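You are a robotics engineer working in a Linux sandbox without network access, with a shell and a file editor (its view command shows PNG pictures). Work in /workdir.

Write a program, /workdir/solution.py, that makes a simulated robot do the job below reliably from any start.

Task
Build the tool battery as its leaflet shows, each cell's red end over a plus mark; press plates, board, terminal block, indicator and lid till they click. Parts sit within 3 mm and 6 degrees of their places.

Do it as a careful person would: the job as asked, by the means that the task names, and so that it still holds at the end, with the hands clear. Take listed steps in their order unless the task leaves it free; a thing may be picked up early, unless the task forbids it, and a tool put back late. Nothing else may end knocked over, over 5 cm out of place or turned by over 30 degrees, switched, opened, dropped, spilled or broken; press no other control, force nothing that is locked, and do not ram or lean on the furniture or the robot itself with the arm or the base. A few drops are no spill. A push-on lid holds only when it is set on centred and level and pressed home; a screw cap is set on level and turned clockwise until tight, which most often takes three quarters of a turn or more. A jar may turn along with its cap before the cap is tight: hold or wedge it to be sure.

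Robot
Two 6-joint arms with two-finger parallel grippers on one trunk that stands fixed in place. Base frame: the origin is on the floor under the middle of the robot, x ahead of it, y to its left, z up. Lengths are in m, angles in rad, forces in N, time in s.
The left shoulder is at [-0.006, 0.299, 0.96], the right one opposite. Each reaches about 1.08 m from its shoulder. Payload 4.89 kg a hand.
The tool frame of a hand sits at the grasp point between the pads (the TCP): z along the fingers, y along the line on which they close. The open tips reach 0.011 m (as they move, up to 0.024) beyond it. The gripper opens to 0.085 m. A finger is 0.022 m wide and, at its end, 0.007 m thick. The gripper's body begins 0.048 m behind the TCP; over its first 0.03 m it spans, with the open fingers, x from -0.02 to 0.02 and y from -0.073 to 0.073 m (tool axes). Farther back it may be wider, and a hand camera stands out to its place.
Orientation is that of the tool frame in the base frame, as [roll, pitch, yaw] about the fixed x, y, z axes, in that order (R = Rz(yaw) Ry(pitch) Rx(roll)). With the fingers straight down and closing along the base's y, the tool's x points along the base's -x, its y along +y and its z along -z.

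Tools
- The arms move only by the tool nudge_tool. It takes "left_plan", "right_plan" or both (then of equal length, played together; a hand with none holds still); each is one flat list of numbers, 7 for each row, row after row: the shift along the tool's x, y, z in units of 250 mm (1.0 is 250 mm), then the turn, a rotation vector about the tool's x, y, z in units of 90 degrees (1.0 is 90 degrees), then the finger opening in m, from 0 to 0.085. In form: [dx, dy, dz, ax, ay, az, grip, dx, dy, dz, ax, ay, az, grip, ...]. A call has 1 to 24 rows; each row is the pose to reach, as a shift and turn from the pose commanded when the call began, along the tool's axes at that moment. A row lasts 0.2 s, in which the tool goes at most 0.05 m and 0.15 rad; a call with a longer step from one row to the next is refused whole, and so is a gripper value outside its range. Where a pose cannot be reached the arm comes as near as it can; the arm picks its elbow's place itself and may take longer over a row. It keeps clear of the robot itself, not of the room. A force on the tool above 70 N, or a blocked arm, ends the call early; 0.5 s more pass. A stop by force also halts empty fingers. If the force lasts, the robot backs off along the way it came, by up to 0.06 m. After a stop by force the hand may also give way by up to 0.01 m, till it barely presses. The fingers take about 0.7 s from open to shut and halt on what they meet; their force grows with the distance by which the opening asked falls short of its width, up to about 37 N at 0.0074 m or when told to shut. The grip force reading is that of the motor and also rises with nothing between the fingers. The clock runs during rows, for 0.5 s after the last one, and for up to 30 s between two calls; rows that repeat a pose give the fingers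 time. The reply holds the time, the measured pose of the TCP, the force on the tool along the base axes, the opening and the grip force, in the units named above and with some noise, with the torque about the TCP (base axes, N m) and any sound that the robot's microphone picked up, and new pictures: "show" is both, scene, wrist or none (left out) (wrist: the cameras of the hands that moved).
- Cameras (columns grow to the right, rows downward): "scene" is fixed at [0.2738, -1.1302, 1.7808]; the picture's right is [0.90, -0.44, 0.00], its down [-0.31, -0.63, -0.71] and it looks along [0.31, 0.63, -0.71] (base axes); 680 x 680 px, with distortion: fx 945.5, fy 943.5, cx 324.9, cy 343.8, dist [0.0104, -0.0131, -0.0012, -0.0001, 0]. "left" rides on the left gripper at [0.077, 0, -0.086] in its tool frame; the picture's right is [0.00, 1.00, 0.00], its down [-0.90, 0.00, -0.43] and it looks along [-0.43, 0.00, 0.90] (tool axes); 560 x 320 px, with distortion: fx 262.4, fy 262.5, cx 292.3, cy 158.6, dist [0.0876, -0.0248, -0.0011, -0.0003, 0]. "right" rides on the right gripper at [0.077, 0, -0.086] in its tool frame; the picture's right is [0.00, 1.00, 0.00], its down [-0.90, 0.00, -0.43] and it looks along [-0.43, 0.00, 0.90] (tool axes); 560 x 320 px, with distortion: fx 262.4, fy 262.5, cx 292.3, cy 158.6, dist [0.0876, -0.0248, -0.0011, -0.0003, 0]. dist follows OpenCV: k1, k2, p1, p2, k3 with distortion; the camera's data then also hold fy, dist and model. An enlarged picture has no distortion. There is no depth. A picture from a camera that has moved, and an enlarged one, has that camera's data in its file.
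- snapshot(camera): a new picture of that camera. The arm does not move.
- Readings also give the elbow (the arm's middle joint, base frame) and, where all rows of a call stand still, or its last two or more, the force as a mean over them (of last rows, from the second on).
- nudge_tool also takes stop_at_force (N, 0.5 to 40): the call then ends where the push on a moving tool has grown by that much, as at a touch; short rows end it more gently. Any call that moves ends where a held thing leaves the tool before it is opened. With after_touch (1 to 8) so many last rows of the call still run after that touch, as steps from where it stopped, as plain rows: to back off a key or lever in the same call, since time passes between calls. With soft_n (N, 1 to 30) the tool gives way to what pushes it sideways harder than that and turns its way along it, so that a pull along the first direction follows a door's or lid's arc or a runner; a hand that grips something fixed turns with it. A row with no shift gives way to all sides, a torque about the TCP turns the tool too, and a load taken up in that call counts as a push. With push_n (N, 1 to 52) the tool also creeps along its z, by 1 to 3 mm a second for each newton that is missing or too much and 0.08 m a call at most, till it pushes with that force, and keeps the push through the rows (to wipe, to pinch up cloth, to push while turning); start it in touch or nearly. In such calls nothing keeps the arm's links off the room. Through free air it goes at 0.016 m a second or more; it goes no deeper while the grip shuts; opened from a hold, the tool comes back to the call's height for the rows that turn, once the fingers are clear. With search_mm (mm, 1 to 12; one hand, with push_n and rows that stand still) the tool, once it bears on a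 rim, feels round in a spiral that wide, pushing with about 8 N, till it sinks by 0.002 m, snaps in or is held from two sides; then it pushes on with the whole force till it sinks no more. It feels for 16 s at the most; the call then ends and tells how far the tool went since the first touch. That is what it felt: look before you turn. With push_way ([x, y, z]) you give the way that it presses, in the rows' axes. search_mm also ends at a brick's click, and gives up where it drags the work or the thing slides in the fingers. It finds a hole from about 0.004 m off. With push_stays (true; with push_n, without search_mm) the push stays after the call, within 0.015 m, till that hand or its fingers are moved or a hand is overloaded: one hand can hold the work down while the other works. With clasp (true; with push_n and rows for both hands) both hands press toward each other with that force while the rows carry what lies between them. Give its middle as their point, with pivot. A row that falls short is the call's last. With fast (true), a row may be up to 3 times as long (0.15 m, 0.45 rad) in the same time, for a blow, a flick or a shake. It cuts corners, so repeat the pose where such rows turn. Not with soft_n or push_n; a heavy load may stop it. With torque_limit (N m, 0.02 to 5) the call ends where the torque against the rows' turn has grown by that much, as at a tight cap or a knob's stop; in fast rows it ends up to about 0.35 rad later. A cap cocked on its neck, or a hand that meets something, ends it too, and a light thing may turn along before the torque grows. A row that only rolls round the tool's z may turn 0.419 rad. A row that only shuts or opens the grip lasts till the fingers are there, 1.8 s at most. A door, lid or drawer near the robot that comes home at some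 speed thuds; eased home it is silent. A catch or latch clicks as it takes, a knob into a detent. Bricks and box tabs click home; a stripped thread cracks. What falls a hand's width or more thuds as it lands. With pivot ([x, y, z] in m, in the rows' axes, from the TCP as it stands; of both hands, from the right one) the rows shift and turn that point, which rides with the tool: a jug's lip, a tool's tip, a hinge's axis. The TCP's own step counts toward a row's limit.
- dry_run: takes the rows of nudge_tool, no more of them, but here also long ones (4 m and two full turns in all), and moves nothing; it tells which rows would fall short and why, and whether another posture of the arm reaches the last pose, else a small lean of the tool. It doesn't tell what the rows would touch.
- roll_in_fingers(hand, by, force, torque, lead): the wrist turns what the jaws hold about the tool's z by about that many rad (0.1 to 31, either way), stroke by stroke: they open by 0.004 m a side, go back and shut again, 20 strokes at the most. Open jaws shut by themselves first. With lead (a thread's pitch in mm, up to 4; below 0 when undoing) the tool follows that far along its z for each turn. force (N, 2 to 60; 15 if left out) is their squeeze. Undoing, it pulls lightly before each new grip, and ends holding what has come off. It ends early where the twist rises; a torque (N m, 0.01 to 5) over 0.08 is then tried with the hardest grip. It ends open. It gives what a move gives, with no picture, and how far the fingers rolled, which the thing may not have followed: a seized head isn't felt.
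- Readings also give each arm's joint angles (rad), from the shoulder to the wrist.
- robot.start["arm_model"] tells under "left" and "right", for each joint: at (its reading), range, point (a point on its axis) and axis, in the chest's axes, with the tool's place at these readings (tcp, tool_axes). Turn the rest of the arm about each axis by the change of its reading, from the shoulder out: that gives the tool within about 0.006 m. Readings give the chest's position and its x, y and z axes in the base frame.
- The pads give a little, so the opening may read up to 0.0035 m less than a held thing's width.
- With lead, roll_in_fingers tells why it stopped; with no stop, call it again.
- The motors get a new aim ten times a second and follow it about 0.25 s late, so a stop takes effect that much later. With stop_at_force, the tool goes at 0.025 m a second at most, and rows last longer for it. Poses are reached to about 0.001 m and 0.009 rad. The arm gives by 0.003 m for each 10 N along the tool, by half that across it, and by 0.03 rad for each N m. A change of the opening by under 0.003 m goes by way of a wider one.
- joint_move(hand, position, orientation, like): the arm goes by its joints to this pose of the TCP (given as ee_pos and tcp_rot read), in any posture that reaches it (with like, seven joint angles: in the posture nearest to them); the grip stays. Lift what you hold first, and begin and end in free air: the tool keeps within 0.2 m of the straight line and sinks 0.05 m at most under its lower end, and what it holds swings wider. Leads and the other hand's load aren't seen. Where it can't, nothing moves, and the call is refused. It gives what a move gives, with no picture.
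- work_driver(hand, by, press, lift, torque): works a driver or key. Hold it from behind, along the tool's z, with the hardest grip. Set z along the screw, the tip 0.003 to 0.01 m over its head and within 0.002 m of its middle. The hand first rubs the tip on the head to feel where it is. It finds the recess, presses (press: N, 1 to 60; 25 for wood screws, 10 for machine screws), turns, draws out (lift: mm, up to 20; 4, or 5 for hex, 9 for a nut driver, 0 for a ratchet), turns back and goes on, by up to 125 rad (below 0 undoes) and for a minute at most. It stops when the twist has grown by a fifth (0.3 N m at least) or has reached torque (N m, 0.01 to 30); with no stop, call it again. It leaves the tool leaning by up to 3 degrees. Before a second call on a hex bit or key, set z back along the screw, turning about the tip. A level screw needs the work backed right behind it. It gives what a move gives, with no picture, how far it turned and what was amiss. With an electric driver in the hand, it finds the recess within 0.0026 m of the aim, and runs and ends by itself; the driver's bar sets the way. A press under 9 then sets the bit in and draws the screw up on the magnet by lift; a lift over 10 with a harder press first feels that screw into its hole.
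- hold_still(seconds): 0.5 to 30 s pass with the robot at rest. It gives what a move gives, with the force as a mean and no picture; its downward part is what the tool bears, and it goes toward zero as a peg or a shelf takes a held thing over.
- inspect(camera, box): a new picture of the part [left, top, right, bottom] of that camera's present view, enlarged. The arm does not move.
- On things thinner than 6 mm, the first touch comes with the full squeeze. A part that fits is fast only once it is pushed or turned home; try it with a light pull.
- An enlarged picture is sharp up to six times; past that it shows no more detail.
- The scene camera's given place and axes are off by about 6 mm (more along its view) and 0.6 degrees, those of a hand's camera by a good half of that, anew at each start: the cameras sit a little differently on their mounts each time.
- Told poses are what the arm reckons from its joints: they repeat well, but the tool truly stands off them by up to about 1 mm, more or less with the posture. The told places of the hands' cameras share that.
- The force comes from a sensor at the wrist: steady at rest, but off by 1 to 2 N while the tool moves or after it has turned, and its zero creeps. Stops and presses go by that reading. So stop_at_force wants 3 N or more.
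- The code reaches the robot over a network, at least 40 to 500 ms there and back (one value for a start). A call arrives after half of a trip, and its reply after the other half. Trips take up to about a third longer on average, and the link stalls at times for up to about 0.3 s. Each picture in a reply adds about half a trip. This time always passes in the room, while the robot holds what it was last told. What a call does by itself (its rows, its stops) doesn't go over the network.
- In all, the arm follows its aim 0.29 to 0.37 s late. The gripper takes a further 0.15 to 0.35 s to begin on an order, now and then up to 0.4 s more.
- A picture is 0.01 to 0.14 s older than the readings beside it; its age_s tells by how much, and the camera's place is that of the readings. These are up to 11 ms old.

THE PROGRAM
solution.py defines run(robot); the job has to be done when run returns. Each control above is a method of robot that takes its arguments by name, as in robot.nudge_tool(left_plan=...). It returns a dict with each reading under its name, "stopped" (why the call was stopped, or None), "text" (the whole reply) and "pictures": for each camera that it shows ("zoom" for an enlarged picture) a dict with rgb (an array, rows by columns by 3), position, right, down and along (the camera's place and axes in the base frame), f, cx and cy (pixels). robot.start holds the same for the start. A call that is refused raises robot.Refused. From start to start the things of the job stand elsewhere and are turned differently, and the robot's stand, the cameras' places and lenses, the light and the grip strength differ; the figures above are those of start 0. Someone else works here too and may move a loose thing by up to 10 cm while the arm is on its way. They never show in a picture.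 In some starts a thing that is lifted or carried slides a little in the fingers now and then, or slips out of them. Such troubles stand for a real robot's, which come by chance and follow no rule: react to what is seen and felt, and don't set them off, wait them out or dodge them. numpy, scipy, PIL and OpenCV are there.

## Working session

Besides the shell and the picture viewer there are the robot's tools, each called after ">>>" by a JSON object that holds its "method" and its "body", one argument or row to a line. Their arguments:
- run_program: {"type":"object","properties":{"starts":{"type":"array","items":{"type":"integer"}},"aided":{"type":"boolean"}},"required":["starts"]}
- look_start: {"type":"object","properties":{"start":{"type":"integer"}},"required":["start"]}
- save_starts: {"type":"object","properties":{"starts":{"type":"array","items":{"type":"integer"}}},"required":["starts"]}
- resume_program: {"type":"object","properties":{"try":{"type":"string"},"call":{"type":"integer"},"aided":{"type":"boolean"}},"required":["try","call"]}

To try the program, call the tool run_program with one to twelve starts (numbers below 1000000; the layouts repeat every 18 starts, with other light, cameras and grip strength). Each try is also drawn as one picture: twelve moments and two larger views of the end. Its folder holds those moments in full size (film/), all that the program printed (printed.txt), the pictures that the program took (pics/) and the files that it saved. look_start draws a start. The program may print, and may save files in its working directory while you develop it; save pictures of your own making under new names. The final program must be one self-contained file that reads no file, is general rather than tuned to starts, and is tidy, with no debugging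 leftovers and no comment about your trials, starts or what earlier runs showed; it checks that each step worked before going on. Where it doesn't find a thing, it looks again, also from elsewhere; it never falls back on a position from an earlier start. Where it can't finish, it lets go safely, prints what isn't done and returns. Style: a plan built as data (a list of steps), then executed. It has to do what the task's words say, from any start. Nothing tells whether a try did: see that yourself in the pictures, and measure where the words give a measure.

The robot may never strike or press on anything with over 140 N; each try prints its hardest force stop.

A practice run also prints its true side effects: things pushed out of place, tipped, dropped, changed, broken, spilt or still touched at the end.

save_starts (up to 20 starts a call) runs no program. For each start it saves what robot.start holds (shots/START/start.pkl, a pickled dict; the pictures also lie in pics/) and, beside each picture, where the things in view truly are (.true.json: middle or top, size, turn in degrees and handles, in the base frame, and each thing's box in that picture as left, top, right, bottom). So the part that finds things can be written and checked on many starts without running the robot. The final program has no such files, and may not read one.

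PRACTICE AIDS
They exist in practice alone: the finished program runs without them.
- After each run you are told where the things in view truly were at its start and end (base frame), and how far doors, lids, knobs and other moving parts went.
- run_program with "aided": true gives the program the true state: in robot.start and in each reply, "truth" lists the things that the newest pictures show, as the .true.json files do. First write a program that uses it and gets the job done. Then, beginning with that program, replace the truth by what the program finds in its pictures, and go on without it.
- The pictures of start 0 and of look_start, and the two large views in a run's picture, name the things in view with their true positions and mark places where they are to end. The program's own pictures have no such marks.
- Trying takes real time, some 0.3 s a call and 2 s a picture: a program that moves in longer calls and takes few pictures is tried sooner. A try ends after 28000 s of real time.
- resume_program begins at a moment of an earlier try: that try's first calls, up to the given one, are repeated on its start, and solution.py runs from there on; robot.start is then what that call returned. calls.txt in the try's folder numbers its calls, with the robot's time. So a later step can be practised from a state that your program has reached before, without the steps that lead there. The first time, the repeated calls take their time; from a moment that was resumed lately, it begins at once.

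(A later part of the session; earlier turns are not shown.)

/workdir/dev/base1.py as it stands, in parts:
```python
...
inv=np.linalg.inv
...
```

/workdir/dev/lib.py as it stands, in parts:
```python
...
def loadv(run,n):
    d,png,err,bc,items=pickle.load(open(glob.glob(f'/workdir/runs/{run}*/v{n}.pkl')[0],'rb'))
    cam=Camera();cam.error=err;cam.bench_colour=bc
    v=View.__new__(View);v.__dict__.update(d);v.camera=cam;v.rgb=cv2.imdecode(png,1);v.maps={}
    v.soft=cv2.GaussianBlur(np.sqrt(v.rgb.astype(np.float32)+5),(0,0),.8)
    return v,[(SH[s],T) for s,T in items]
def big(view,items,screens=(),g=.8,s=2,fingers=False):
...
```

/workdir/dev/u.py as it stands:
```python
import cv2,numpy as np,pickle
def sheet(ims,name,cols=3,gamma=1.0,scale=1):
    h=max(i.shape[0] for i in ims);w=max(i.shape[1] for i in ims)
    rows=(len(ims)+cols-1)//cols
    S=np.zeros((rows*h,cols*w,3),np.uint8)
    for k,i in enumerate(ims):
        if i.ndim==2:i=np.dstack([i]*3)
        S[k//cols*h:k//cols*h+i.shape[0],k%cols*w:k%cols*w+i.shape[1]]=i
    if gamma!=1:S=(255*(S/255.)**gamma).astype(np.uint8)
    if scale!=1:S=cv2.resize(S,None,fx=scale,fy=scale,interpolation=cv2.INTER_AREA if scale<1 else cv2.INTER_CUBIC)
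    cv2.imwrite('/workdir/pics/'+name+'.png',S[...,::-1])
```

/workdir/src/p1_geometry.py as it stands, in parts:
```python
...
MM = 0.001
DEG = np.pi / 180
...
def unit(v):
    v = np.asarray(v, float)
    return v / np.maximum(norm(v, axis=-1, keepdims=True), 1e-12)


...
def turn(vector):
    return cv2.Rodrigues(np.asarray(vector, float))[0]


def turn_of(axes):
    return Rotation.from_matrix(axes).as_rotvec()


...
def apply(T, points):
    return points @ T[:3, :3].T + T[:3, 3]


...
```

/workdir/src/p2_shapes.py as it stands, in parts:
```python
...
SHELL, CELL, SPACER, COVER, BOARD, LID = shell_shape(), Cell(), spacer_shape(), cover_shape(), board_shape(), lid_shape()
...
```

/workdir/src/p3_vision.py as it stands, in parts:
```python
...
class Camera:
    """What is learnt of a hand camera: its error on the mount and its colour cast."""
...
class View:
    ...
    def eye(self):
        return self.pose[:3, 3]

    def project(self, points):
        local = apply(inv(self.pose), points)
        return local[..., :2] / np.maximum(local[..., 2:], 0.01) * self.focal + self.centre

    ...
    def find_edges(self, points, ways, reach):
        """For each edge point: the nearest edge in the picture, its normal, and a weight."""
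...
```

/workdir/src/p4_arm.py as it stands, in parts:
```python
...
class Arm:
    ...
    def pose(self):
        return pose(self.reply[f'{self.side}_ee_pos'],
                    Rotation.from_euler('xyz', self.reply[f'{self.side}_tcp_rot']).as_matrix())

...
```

```bash
cd /workdir && cat runs/011*/log.txt | grep -v '^ hold\|^ open\|^ at\|^ gap' | cut -c1-150
```

```text
calib .24 <.7 1.8 -11.6|-.2 .4 .3> <871.0 -300.7 740.1|0 0 -175.1>
found 21 shell <871.0 -300.7 740.1|0 0 -175.1> leaflet <1005.4 -204.4 745.1|47.2 -46.0 -79.7> lid <1023.8 -518.1 740.1|0 0 -106.7> cover <888.6 -497.0
== red plate 48.90 call23
 see red plate .70 <-3.7 -.9 0|0 0 -1.5> v1
 got  .57 <.5 -.2 0|0 0 -.3> .61 <3.7 -.2 2.7|0 -2.9 -.5> .64 <3.1 -.5 1.2|-.4 -.6 -.4> v2
 hand .66 <3.8 .1 0|0 0 -.7> .66 <4.3 .1 .9|-.1 -.9 -.7> .66 <4.3 0 .9|-.1 -.9 -.7> v3
 see shell .73 <.4 .6 0|0 0 0> v4
 above <-.6 -.4 22.4|-.1 0 .1>
 in True <-.1 -.4 .3|-.1 .2 .1> [-.5 .2 -.2] 1
 see shell .72 <-.5 -.9 0|0 0 .1> v5
 free <1.7 .3 3.3|-.3 -.6 .1>
 see red plate .64 <.5 -.9 0|0 0 -.7> v6
== blue plate 101.60 call40
 see blue plate .81 <1.3 .2 0|0 0 -.8> v7
 got  .72 <.2 .2 0|0 0 -.5> .75 <.1 .2 1.1|.1 -.3 -.6> .76 <.2 .4 .9|.4 -.4 -.5> v8
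 hand .60 <-.5 .2 0|0 0 -.6> .64 <-1.1 .3 2.6|0 .1 -.4> .64 <-1.1 .3 2.6|0 .1 -.4> v9
 see shell .64 <-.3 .1 0|0 0 .1> v10
 above <0 .5 21.5|.1 0 0>
 in True <-.8 .4 3.1|.1 .2 0> [1.2 0 .7] 1
 see shell .67 <.6 -.5 0|0 0 -.1> v11
 free <-.6 .1 1.8|-.1 0 0>
 see blue plate .68 <-.3 -.1 0|0 0 .1> v12
== lower cell 1 132.50 call57
 see cell .83 <.7 -.2 0|0 0 0> v13
 got  .60 <0 0 0|0 0 -.4> .61 <-2.3 .1 -2.9|0 2.1 -.4> .61 <-2.3 .1 -3.1|0 2.1 -.4> v14
 hand .59 <.6 .3 0|0 0 0> .69 <-1.3 .5 -3.0|0 .4 -.4> .69 <-1.3 .5 -3.0|0 .5 -.4> v15
 see shell .67 <0 .1 0|0 0 0> v16
 above <-.2 .2 42.1|-.1 -.1 .2>
 in False <-.2 .3 13.0|0 .3 -.2> [.2 -.2 -.5] 0
 see shell .68 <.1 0 0|0 0 0> v17
 free <-.4 .8 -.4|0 -.3 -2.1>
 see cell .62 <-.5 .7 0|0 0 -2.7> v18
== lower cell 2 161.60 call74
 see cell .81 <.7 -.1 0|0 0 -.4> v19
 got  .60 <-.5 -.1 0|0 0 -.4> .60 <-2.8 -.1 -3.0|0 2.2 -.5> .60 <-2.8 0 -3.1|0 2.3 -.5> v20
 hand .63 <-1.6 -.3 0|0 0 -.2> .63 <-3.6 -.5 -2.7|0 2.1 -.3> .63 <-3.7 -.5 -2.8|0 2.1 -.2> v21
 see shell .60 <.1 -.3 0|0 0 0> v22
 above <.4 .4 41.7|-.2 -.1 0>
 in False <-.7 .4 13.9|.3 -.2 0> [-1 -.6 .2] 0
 see shell .58 <-.1 0 0|0 0 0> v23
 free <1.9 0 5.3|0 -2.2 -.1>
 see cell .69 <.3 .6 0|0 0 .1> v24
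== lower cell 3 192.40 call91
 see cell .82 <.3 -.3 0|0 0 -.2> v25
 got  .59 <-.3 .1 0|0 0 -.3> .59 <-2.6 .1 -3.0|0 2.3 -.4> .59 <-2.6 .1 -3.0|0 2.3 -.3> v26
TROUBLE lower cell 3 stopped in row 11 (right hand): the held thing left the tool; the commanded pose is now the measured one
 recover <787.2 -365.2 825.2|84.3 159.0 .1> .00 stopped in row 11 (right hand): the held thing left the tool; the commanded pose is now the measured o
gone indicator .41
find lid
find cover
find red plate
find blue plate
find spacer
find board
find cell .75 <717.9 -437.0 748.8|0 0 72.1> .73 <646.8 -502.8 762.8|0 0 168.6> .72 <717.9 -437.1 747.7|-.7 1.0 72.0>
find catch
find terminal block
find indicator .72 <746.7 -425.6 759.3|105.7 -145.7 0> .70 <746.7 -425.6 758.7|105.6 -145.4 .6> .68 <746.8 -425.6 740.1|0 0 72.1>
hunt v27
hunt v28
hunt v29
 see cell .82 <-.1 -.9 0|0 0 -.1> v30
 got  .64 <1.0 .2 0|0 0 -.4> .66 <.3 .2 1.4|0 2.8 -.4> .65 <.3 .2 1.4|0 2.8 -.4> v31
 hand .65 <.2 .3 0|0 0 -.4> .67 <-.7 .4 1.9|0 2.2 -.4> .65 <-2.0 .2 4.4|0 5.1 -.1> v32
 see shell .62 <.1 .2 0|0 0 0> v33
 above <.1 .3 43.0|0 .2 .1>
 in False <.3 .2 13.1|-.1 -.3 .1> [.6 -.3 -.3] 0
 see shell .57 <-.3 -.1 0|0 0 0> v34
 free <-.3 .3 3.3|0 4.3 .1>
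 see cell .65 <.9 .3 0|0 0 -.1> v35
== lower cell 4 279.40 call122
 see cell .81 <-1.9 1.2 0|0 0 .2> v36
 got  .61 <-.4 -.1 0|0 0 -.2> .60 <-2.7 0 -2.9|0 2.0 -.3> .60 <-2.7 0 -3.0|0 2.0 -.3> v37
 hand .59 <-1.0 -.2 0|0 0 -.4> .61 <-3.4 -.1 -3.1|0 2.0 -.2> .61 <-3.4 -.1 -3.1|0 2.1 -.2> v38
 see shell .65 <-.1 .3 0|0 0 .1> v39
 above <.2 .1 41.7|0 .1 .1>
 in False <.3 .4 13.8|0 0 .1> [.8 .6 -.8] 0
 see shell .54 <.5 -.3 0|0 0 -.1> v40
 free <2.1 .9 6.1|0 -2.6 .3>
 see cell .68 <.2 .5 0|0 0 .1> v41
== lower cell 5 310.50 call139
 see cell .83 <.7 -.3 0|0 0 .2> v42
 got  .64 <0 -.4 0|0 0 -.4> .63 <-2.3 -.3 -3.0|0 1.8 -.6> .63 <-2.4 -.3 -3.1|0 1.8 -.6> v43
 hand .61 <-.1 .9 0|0 0 -.4> .62 <-.8 .9 -.9|0 .5 -.5> .62 <-.8 .9 -.9|0 .5 -.4> v44
 see shell .65 <0 .9 0|0 0 0> v45
 above <-.2 0 42.1|0 .2 0>
 in False <.1 -.3 13.5|-.1 -.3 0> [0 -.2 -.1] 0
 see shell .61 <-.3 -.6 0|0 0 0> v46
 free <.3 -.8 1.0|0 .4 .5>
 see cell .63 <.1 -.8 0|0 0 .6> v47
== spacer 341.50 call156
 see spacer .78 <1.0 -1.1 0|0 0 -.3> v48
 got  .67 <.4 -.4 0|0 0 -.3> .69 <.5 -.1 .5|.1 -.2 -.2> .69 <.5 -.1 .5|.1 -.2 -.2> v49
 hand .64 <-.5 -.1 0|0 0 -.2> .66 <-.5 .1 .5|.4 0 -.2> .66 <-.5 .1 .5|.4 .1 -.2> v50
 see shell .72 <0 .9 0|0 0 .1> v51
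 above <.4 -.3 29.4|-.3 -.1 0>
 in True <-.2 0 .3|-.1 -.1 0> [-.1 -.6 .2] 0
 see shell .74 <.1 -.9 0|0 0 -.1> v52
 free <-.1 -.9 .6|1.4 0 0>
 see spacer .67 <-.1 -1.2 0|0 0 0> v53
== upper cell 1 374.50 call173
 see cell .85 <-.5 .1 0|0 0 -.3> v54
 got  .62 <-.3 .1 0|0 0 -.3> .60 <-2.3 0 -2.8|0 2.5 -.4> .60 <-2.3 0 -2.9|0 2.5 -.3> v55
 hand .65 <-.5 .4 0|0 0 0> .65 <-2.3 .5 -2.5|0 2.2 -.3> .65 <-2.4 .5 -2.5|0 2.2 -.2> v56
 see shell .75 <.2 .1 0|0 0 0> v57
 above <1.3 .4 21.7|.3 -.2 0>
 in False <-.2 0 12.1|-.2 0 0> [.2 0 -.8] 0
 see shell .74 <-.3 0 0|0 0 0> v58
 free <1.6 .9 4.4|0 -1.6 0>
 see cell .84 <.1 -.1 0|0 0 -.5> v59
== upper cell 2 403.50 call190
 see cell .84 <1.2 -.2 0|0 0 -.2> v60
 got  .65 <-.2 -.3 0|0 0 -.3> .66 <-2.5 -.3 -3.0|0 2.2 -.5> .66 <-2.6 -.3 -3.1|0 2.3 -.5> v61
 hand .62 <-1.2 -.3 0|0 0 -.4> .64 <-3.3 -.4 -2.8|0 2.1 -.4> .64 <-3.4 -.4 -2.9|0 2.2 -.3> v62
 see shell .65 <1.5 -.4 0|0 0 0> v63
 above <.2 -.5 21.7|-.1 .2 0>
 in False <-.2 .6 11.7|.1 -.3 0> [-.3 -.1 -1.1] 0
 see shell .59 <-1.2 .4 0|0 0 0> v64
 free <1.1 -.8 4.4|0 -1.6 -.2>
 see cell .80 <-.3 -.2 0|0 0 -.2> v65
== upper cell 3 432.90 call207
 see cell .83 <-.2 0 0|0 0 .2> v66
 got  .66 <-.2 0 0|0 0 -.3> .67 <-2.5 -.1 -3.0|0 1.9 -.4> .66 <-2.6 -.2 -3.1|0 2.0 -.4> v67
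 hand .66 <-.7 .6 0|0 0 -.3> .67 <-2.6 .5 -2.6|0 2.0 -.3> .67 <-2.6 .5 -2.6|0 2.0 -.3> v68
 see shell .76 <-.5 .1 0|0 0 0> v69
 above <0 -.1 21.4|-.1 -.1 -.2>
 in False <-.2 .2 12.1|-.1 -.1 -.2> [.7 -.7 -.2] 0
 see shell .75 <.2 .1 0|0 0 0> v70
 free <1.5 -.6 4.3|0 -1.8 -.2>
 see cell .80 <0 -.7 0|0 0 -.3> v71
== upper cell 4 462.20 call224
 see cell .83 <.1 .1 0|0 0 .1> v72
 got  .67 <-.1 0 0|0 0 -.1> .67 <-2.2 -.1 -2.7|0 2.1 -.2> .67 <-2.2 -.1 -2.8|0 2.2 -.2> v73
 hand .60 <-1.0 -.4 0|0 0 -.2> .63 <-2.1 -.5 -1.5|0 1.0 -.3> .63 <-3.4 -.5 -3.1|0 2.1 -.3> v74
 see shell .66 <-.1 -.2 0|0 0 0> v75
TROUBLE upper cell 4 stopped in row 4 (right hand): the held thing left the tool; the commanded pose is now the measured one
 recover <849.2 -302.5 816.1|-132.7 121.6 .1> .00 stopped in row 4 (right hand): the held thing left the tool; the commanded pose is now the measured 
find lid
find cover
find red plate
find blue plate
find spacer
find board
find cell .78 <848.3 -302.1 772.8|0 0 -85.4> .76 <847.9 -302.0 774.0|1.6 1.8 -84.9> .76 <847.9 -302.0 774.0|1.6 1.7 -84.9>
find catch
find terminal block
find indicator
hunt v76
hunt v77
hunt v78
 see cell .84 <.3 .1 0|0 0 -.2> v79
 got  .64 <-.2 -.2 0|0 0 -.3> .64 <-2.3 -.2 -2.8|0 2.0 -.6> .64 <-2.4 -.2 -2.8|0 2.0 -.6> v80
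TROUBLE upper cell 4 stopped in row 13 (right hand): the held thing left the tool; the commanded pose is now the measured one
 recover <765.1 -139.6 825.0|86.4 -157.8 -.5> .00 stopped in row 13 (right hand): the held thing left the tool; the commanded pose is now the measured
find lid
find cover
find red plate
find blue plate
find spacer
find board
find cell .78 <845.8 -305.1 773.5|14.7 17.4 -79.5> .78 <887.6 -210.2 748.8|0 0 -134.4> .77 <846.1 -310.0 773.5|9.5 10.7 -82.5>
find catch
find terminal block
find indicator
hunt v81
hunt v82
hunt v83
 see cell .78 <-2.1 0 0|0 0 -.3> v84
 got  .65 <0 -.2 0|0 0 -.1> .65 <-1.8 -.3 -2.5|0 2.0 -.4> .65 <-1.9 -.3 -2.6|0 2.1 -.4> v85
 hand .64 <-.6 -.1 0|0 0 -.3> .64 <-2.1 -.3 -2.1|0 1.9 -.5> .64 <-2.2 -.3 -2.2|0 2.0 -.5> v86
 see shell .70 <0 0 0|0 0 0> v87
 above <-.2 .2 21.6|.2 -.1 -.1>
 in True <-.5 .3 18.7|.2 0 -.1> [1 -1.4 -.3] 0
 above <1.2 -.2 21.2|-.2 .2 0>
 in True <1.1 .3 18.7|.2 0 0> [-.6 -.3 .8] 0
 above <-.5 -.3 21.7|.1 -.2 .2>
 in True <-1.4 .5 18.6|.1 -.2 .2> [.7 -.1 2] 0
 above <-.1 1.6 21.1|-.3 -.1 -.1>
 in True <-.5 1.8 18.4|.3 .2 -.1> [.2 1.1 .7] 0
 above <.1 -1.1 21.3|.3 .2 -.1>
 in True <.2 -1.0 18.4|.1 -.2 0> [-.6 -1.3 2] 0
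 above <.7 .7 21.3|.1 -.2 0>
 in True <.5 1.0 18.4|.2 -.1 0> [-.6 -.2 1.7] 0
 above <-1.5 -.9 21.3|-.2 0 -.1>
 in True <-1.4 -.6 18.4|-.2 0 -.1> [.2 -.2 1.8] 0
 above <1.0 -1.5 21.4|.2 -.1 0>
 in True <.9 -1.3 18.3|.2 0 0> [-1 .8 1.2] 0
 above <-1.3 1.8 20.8|.1 0 -.1>
 in True <-1.2 2.1 18.4|.1 0 -.1> [-.6 .3 1.9] 0
TROUBLE upper cell 4 the upper cell 4 does not go in
 recover <850.9 -301.7 816.9|-132.9 121.3 -.1> 18.50 
```

```bash
cd /workdir/dev && cat > t9.py <<'EOF'
from lib import *
ims=[]
for n in (14,15,31,32,25,30):
    v,items=loadv('011',n)
    im=big(v,items[:1],s=3)
    c=v.project(apply(items[0][1],CELL.middle))*3
    ims.append(im[:,int(c[0])-145:int(c[0])+145])
sheet(ims,'sv',6)
EOF
python3 t9.py
```

```text
(no output)
```

View /workdir/pics/sv.png

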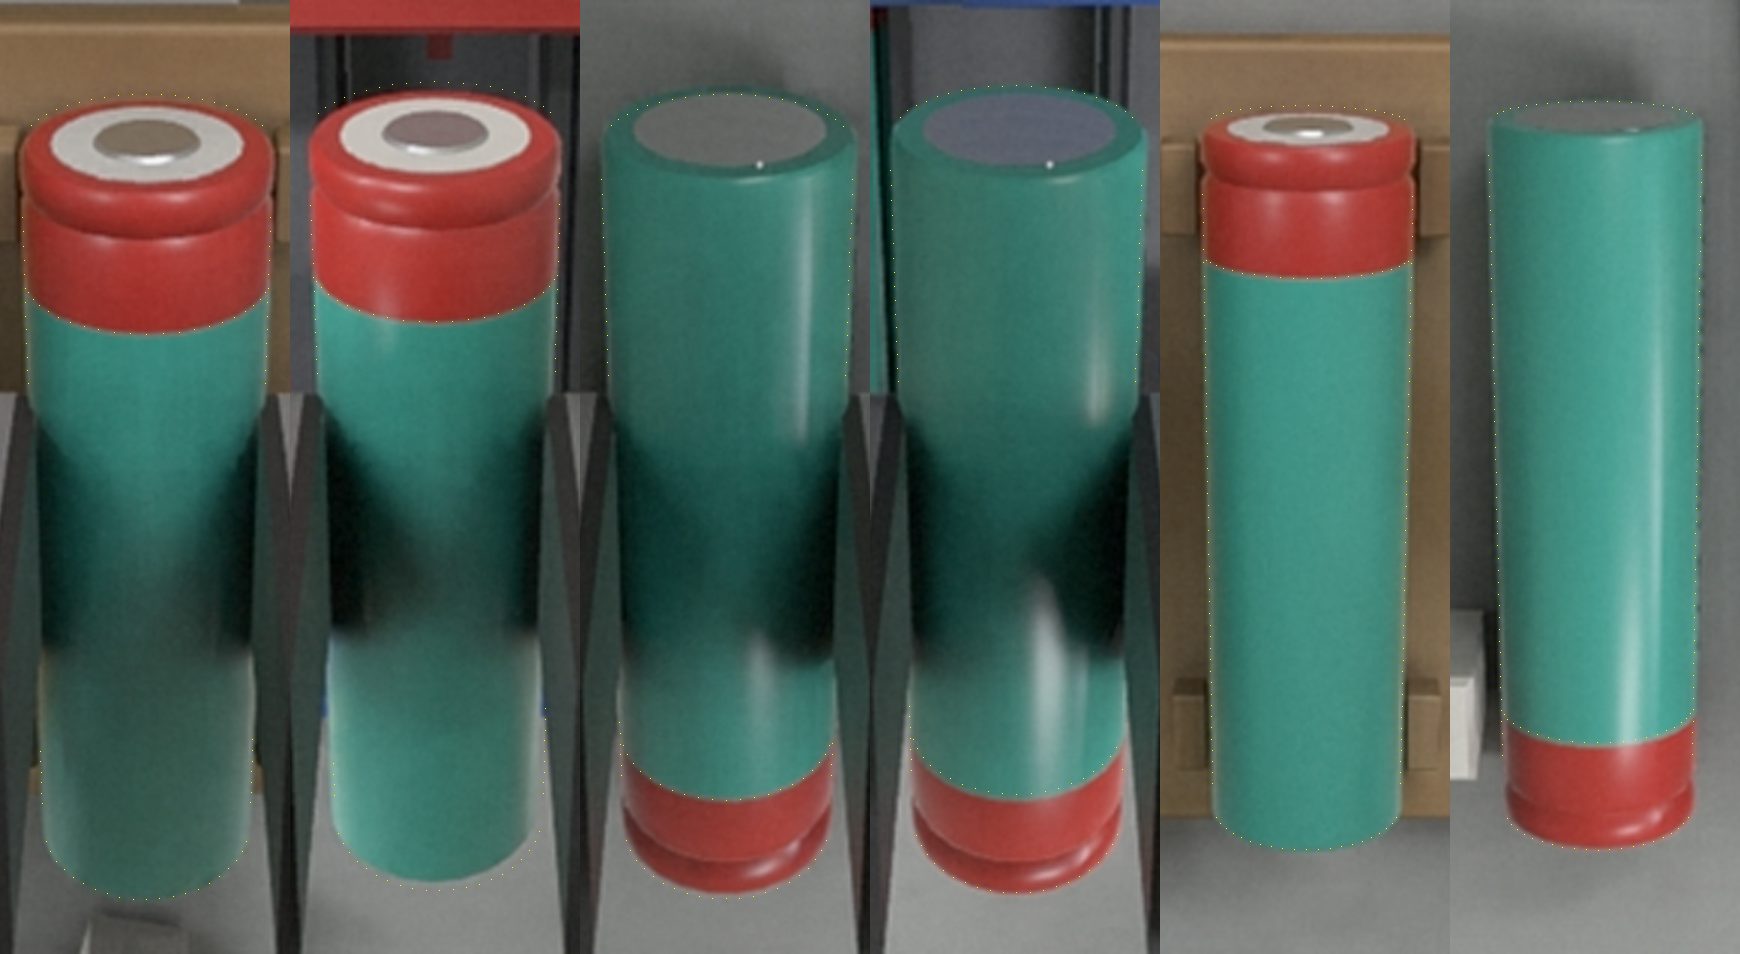

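```bash
cd /workdir/dev && cat > m4.py <<'EOF'
from lib import *
from scipy.optimize import least_squares
V=[loadv('011',n) for n in (14,20,26,31,25,30,55,85,84,59)]+[loadv('006_start3',n) for n in (7,8,10)]
names='R band redx redr flatr wdx wdr gdr'.split()
def outline(p,eye):
    R,band,redx,redr,flatr,wdx,wdr,gdr=p*MM
    facing=np.arctan2(eye[2],eye[1]);limb=np.arccos(9e-3/norm(eye[1:]))
    pts=[CELL.points+R*np.array([0,np.cos(a),np.sin(a)]) for a in (facing-limb,facing+limb)];ways=[CELL.ways]*2
    arc=facing+np.linspace(-.85,.85,21)*limb;out=np.stack([0*arc,np.cos(arc),np.sin(arc)],1)
    pts.append(band*X+R*out)
    for end,x,r,dx,dr in ((-1,.0325,flatr,.0325,gdr),(1,redx,redr,wdx,wdr)):
        side=-1 if eye[0]*end>.0325 else 1
        rim=end*(x-r)*X+side*(R-r)*out
        g=unit(np.cross(np.cross(X,out),eye-rim));g*=np.sign((g*(end*X+side*out)).sum(1))[:,None]
        pts.append(rim+r*g)
        if eye[0]*end-.0325>.3*norm(eye): pts+=[end*dx*X+s*dr*out for s in(1,-1)]
    return np.vstack(pts),np.vstack(ways+[np.cross(X,out)]*(len(pts)-2))
p=np.array([9.05,21.7,32.3,1.4,.7,32.3,6.8,6.8]);q=np.zeros((len(V),5))
def TT(k,q): return V[k][1][0][1]@pose(q[:3]*MM,turn([0,q[3]*DEG,q[4]*DEG]))
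q[:,0]=-.3
for it in range(4):
    M=[]
    for k,(v,_) in enumerate(V):
        T=TT(k,q[k]);eye=apply(inv(T),v.eye);P,W=outline(p,eye)
        M.append((eye,*v.find_edges(apply(T,P),W@T[:3,:3].T,2)))
    def f(s):
        p,q=s[:8],s[8:].reshape(-1,5)
        return np.concatenate([((V[k][0].project(apply(TT(k,q[k]),outline(p,e)[0]))-px)*n).sum(1)*w for k,(e,px,n,w) in enumerate(M)]+[q[:,2]*3,q[:,3]*8])
    r=least_squares(f,np.r_[p,q.ravel()],loss='cauchy',f_scale=.5);p,q=r.x[:8],r.x[8:].reshape(-1,5)
    print(dict(zip(names,p.round(2).tolist())),np.median(abs(r.fun)))
print(q.round(2))
EOF
python3 m4.py
```

```text
{'R': 9.21, 'band': 22.06, 'redx': 31.76, 'redr': -0.39, 'flatr': 1.05, 'wdx': 32.71, 'wdr': 7.06, 'gdr': 6.91} 0.1979201309865838
{'R': 9.22, 'band': 22.08, 'redx': 31.6, 'redr': -0.71, 'flatr': 0.88, 'wdx': 32.69, 'wdr': 7.02, 'gdr': 6.93} 0.16027151185103108
{'R': 9.22, 'band': 22.06, 'redx': 31.59, 'redr': -0.71, 'flatr': 0.85, 'wdx': 32.67, 'wdr': 7.01, 'gdr': 6.92} 0.1562606174461224
{'R': 9.22, 'band': 22.05, 'redx': 31.57, 'redr': -0.74, 'flatr': 0.83, 'wdx': 32.65, 'wdr': 7.01, 'gdr': 6.92} 0.1536565105521304
[[-1.01 -0.01 -0.98 -0.32 -0.02]
 [-0.94 -0.04 -0.88 -0.17 -0.03]
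 [-0.96  0.   -0.94 -0.07 -0.03]
 [-0.47  0.   -0.38  0.04 -0.24]
 [-0.25 -0.    0.08 -1.61 -0.  ]
 [ 0.2   0.01 -1.14 -0.    0.11]
 [-0.62 -0.03 -0.76 -0.   -0.15]
 [-0.52 -0.12 -0.49 -0.37 -0.24]
 [ 0.37 -0.2   1.19 -1.79 -0.24]
 [-0.44  0.06  0.08 -0.63  0.23]
 [-0.3  -0.   -0.07 -1.68  0.01]
 [-0.39 -0.08  0.03 -0.44  0.05]
 [-0.28  0.02  0.05 -1.47  0.16]]
```

```bash
cd /workdir/dev && sed -i 's/+\[q\[:,2\]\*3,q\[:,3\]\*8\]/+[q[:,2]*6,q[:,3]*30,(p[3:5]-[1.3,.7])*100]/; s/r=least_squares(f,np.r_\[p,q.ravel()\],loss=.cauchy.,f_scale=.5)/r=least_squares(f,np.r_[p,q.ravel()],loss="soft_l1",f_scale=.5)/' m4.py && python3 m4.py | tail -14
```

```text
{'R': 9.17, 'band': 21.62, 'redx': 31.92, 'redr': 1.3, 'flatr': 0.7, 'wdx': 32.28, 'wdr': 7.03, 'gdr': 6.88} 0.25711618062871694
[[-0.65  0.   -0.8  -0.   -0.02]
 [-0.5  -0.04 -0.59  0.   -0.03]
 [-0.45  0.01 -0.56  0.01 -0.04]
 [-0.8  -0.01  0.53 -0.01 -0.25]
 [-0.12  0.   -0.   -0.01 -0.01]
 [ 0.12  0.02  0.17 -0.    0.11]
 [-0.08 -0.01 -0.33  0.01 -0.15]
 [-0.18 -0.12 -0.35 -0.   -0.22]
 [ 0.23 -0.19  0.3  -0.   -0.13]
 [-0.2   0.08  0.19  0.    0.06]
 [-0.18 -0.   -0.09 -0.01  0.  ]
 [-0.14 -0.07  0.03 -0.    0.02]
 [-0.14  0.03 -0.   -0.01  0.16]]
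```

```bash
cd /workdir/dev && python3 - <<'EOF'
from lib import *
for n in (13,14,15,16,20,21,22,23,43,44,61,62,67,68):
    v,_=loadv('011',n);D=inv(v.tool)@v.told
    print(n,v.told[:3,3],(D[:3,3]*1e3).round(2),(turn_of(Camera.MOUNT[:3,:3].T@D[:3,:3])/DEG).round(2))
EOF
cat ../runs/011*/pics/*zoom*.json | head -c 900; cat base1.py | grep -n inspect
```

```text
13 [ 0.6024 -0.3926  0.9526] [ 76.13   0.17 -83.21] [-0.07  0.06 -0.03]
14 [ 0.5903 -0.3908  0.8598] [ 7.614e+01  6.000e-02 -8.330e+01] [-0.05  0.07  0.  ]
15 [ 0.9075 -0.2197  0.908 ] [ 75.75  -0.38 -83.2 ] [-0.09  0.01 -0.07]
16 [ 0.9075 -0.2197  0.9079] [ 75.75  -0.38 -83.1 ] [-0.1   0.02 -0.07]
20 [ 0.5833 -0.4256  0.8593] [ 76.34   0.35 -83.15] [-0.14 -0.01 -0.02]
21 [ 0.8987 -0.3726  0.9074] [ 75.37   0.43 -83.5 ] [-0.06  0.06 -0.06]
22 [ 0.8987 -0.3726  0.9074] [ 75.37   0.43 -83.5 ] [-0.06  0.05 -0.06]
23 [ 0.8758 -0.3626  0.9728] [ 75.56   0.42 -83.35] [-0.21 -0.01  0.  ]
43 [ 0.5846 -0.0535  0.859 ] [ 76.08   0.64 -83.19] [-0.05  0.    0.02]
44 [ 0.8193 -0.2278  0.9082] [ 76.25  -0.71 -83.23] [-0.15 -0.02 -0.05]
61 [ 0.581  -0.0176  0.86  ] [ 76.25   0.43 -82.99] [-0.16  0.04  0.02]
62 [ 0.8988 -0.3742  0.9067] [ 75.45   0.51 -83.3 ] [-0.13  0.   -0.  ]
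67 [0.5772 0.0173 0.8589] [ 76.15   0.2  -83.25] [-0.06  0.02 -0.03]
68 [ 0.8627 -0.2255  0.9074] [ 76.03  -0.6  -83.35] [-0.1   0.09  0.  ]
{"position": [0.6502, -0.5794, 1.1561], "right": [-0.0011, 1.0, -0.0011], "down": [0.959, 0.0014, 0.2835], "along": [0.2835, -0.0007, -0.959], "f": 395.3, "cx": 282.2, "cy": 231.9, "age_s": 0.045}{"position": [0.6506, -0.28, 1.1566], "right": [-0.0013, 1.0, 0.0029], "down": [0.9581, 0.0004, 0.2864], "along": [0.2864, 0.0031, -0.9581], "f": 395.3, "cx": 282.2, "cy": 231.9, "age_s": 0.037}{"position": [0.6513, 0.0202, 1.1564], "right": [-0.0015, 1.0, 0.0018], "down": [0.9601, 0.0009, 0.2798], "along": [0.2798, 0.0022, -0.9601], "f": 395.3, "cx": 282.2, "cy": 231.9, "age_s": 0.019}{"position": [0.7794, -0.0426, 1.1247], "right": [-0.0439, 0.9887, 0.1434], "down": [0.8309, -0.0434, 0.5547], "along": [0.5546, 0.1436, -0.8196], "f": 395.3, "cx": 282.2, "cy": 231.9, "age_s": 0.035}{"position": [0.8063, -0.2954, 1.1385], "right": [-0.0086, 0.9994, 0.0344], "down": [0.8684, -0.0097, 0.4958], "alo51:        return s.r.inspect(camera=s.side,box=[int(max(0,u-h*1.7)),int(max(0,v-h)),int(min(560,u+h*1.7)),int(min(320,v+h))])['pictures']['zoom']
```

```bash
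cd /workdir/dev && grep -o 'indicator <[^>]*>' ../runs/011*/log.txt | head -1; python3 - <<'EOF'
from lib import *
ims=[]
for n in (27,28,29):
    v,items=loadv('011',n);c=v.project(np.array([.735,-.43,.75])).astype(int)
    im=big(v,[],s=3);y,x=max(0,c[1]*3-200),max(0,c[0]*3-270);ims.append(im[y:y+400,x:x+540])
sheet(ims,'sv',3)
EOF
```

```text
indicator <735.8 -423.0 740.1|0 0 68.0>
```

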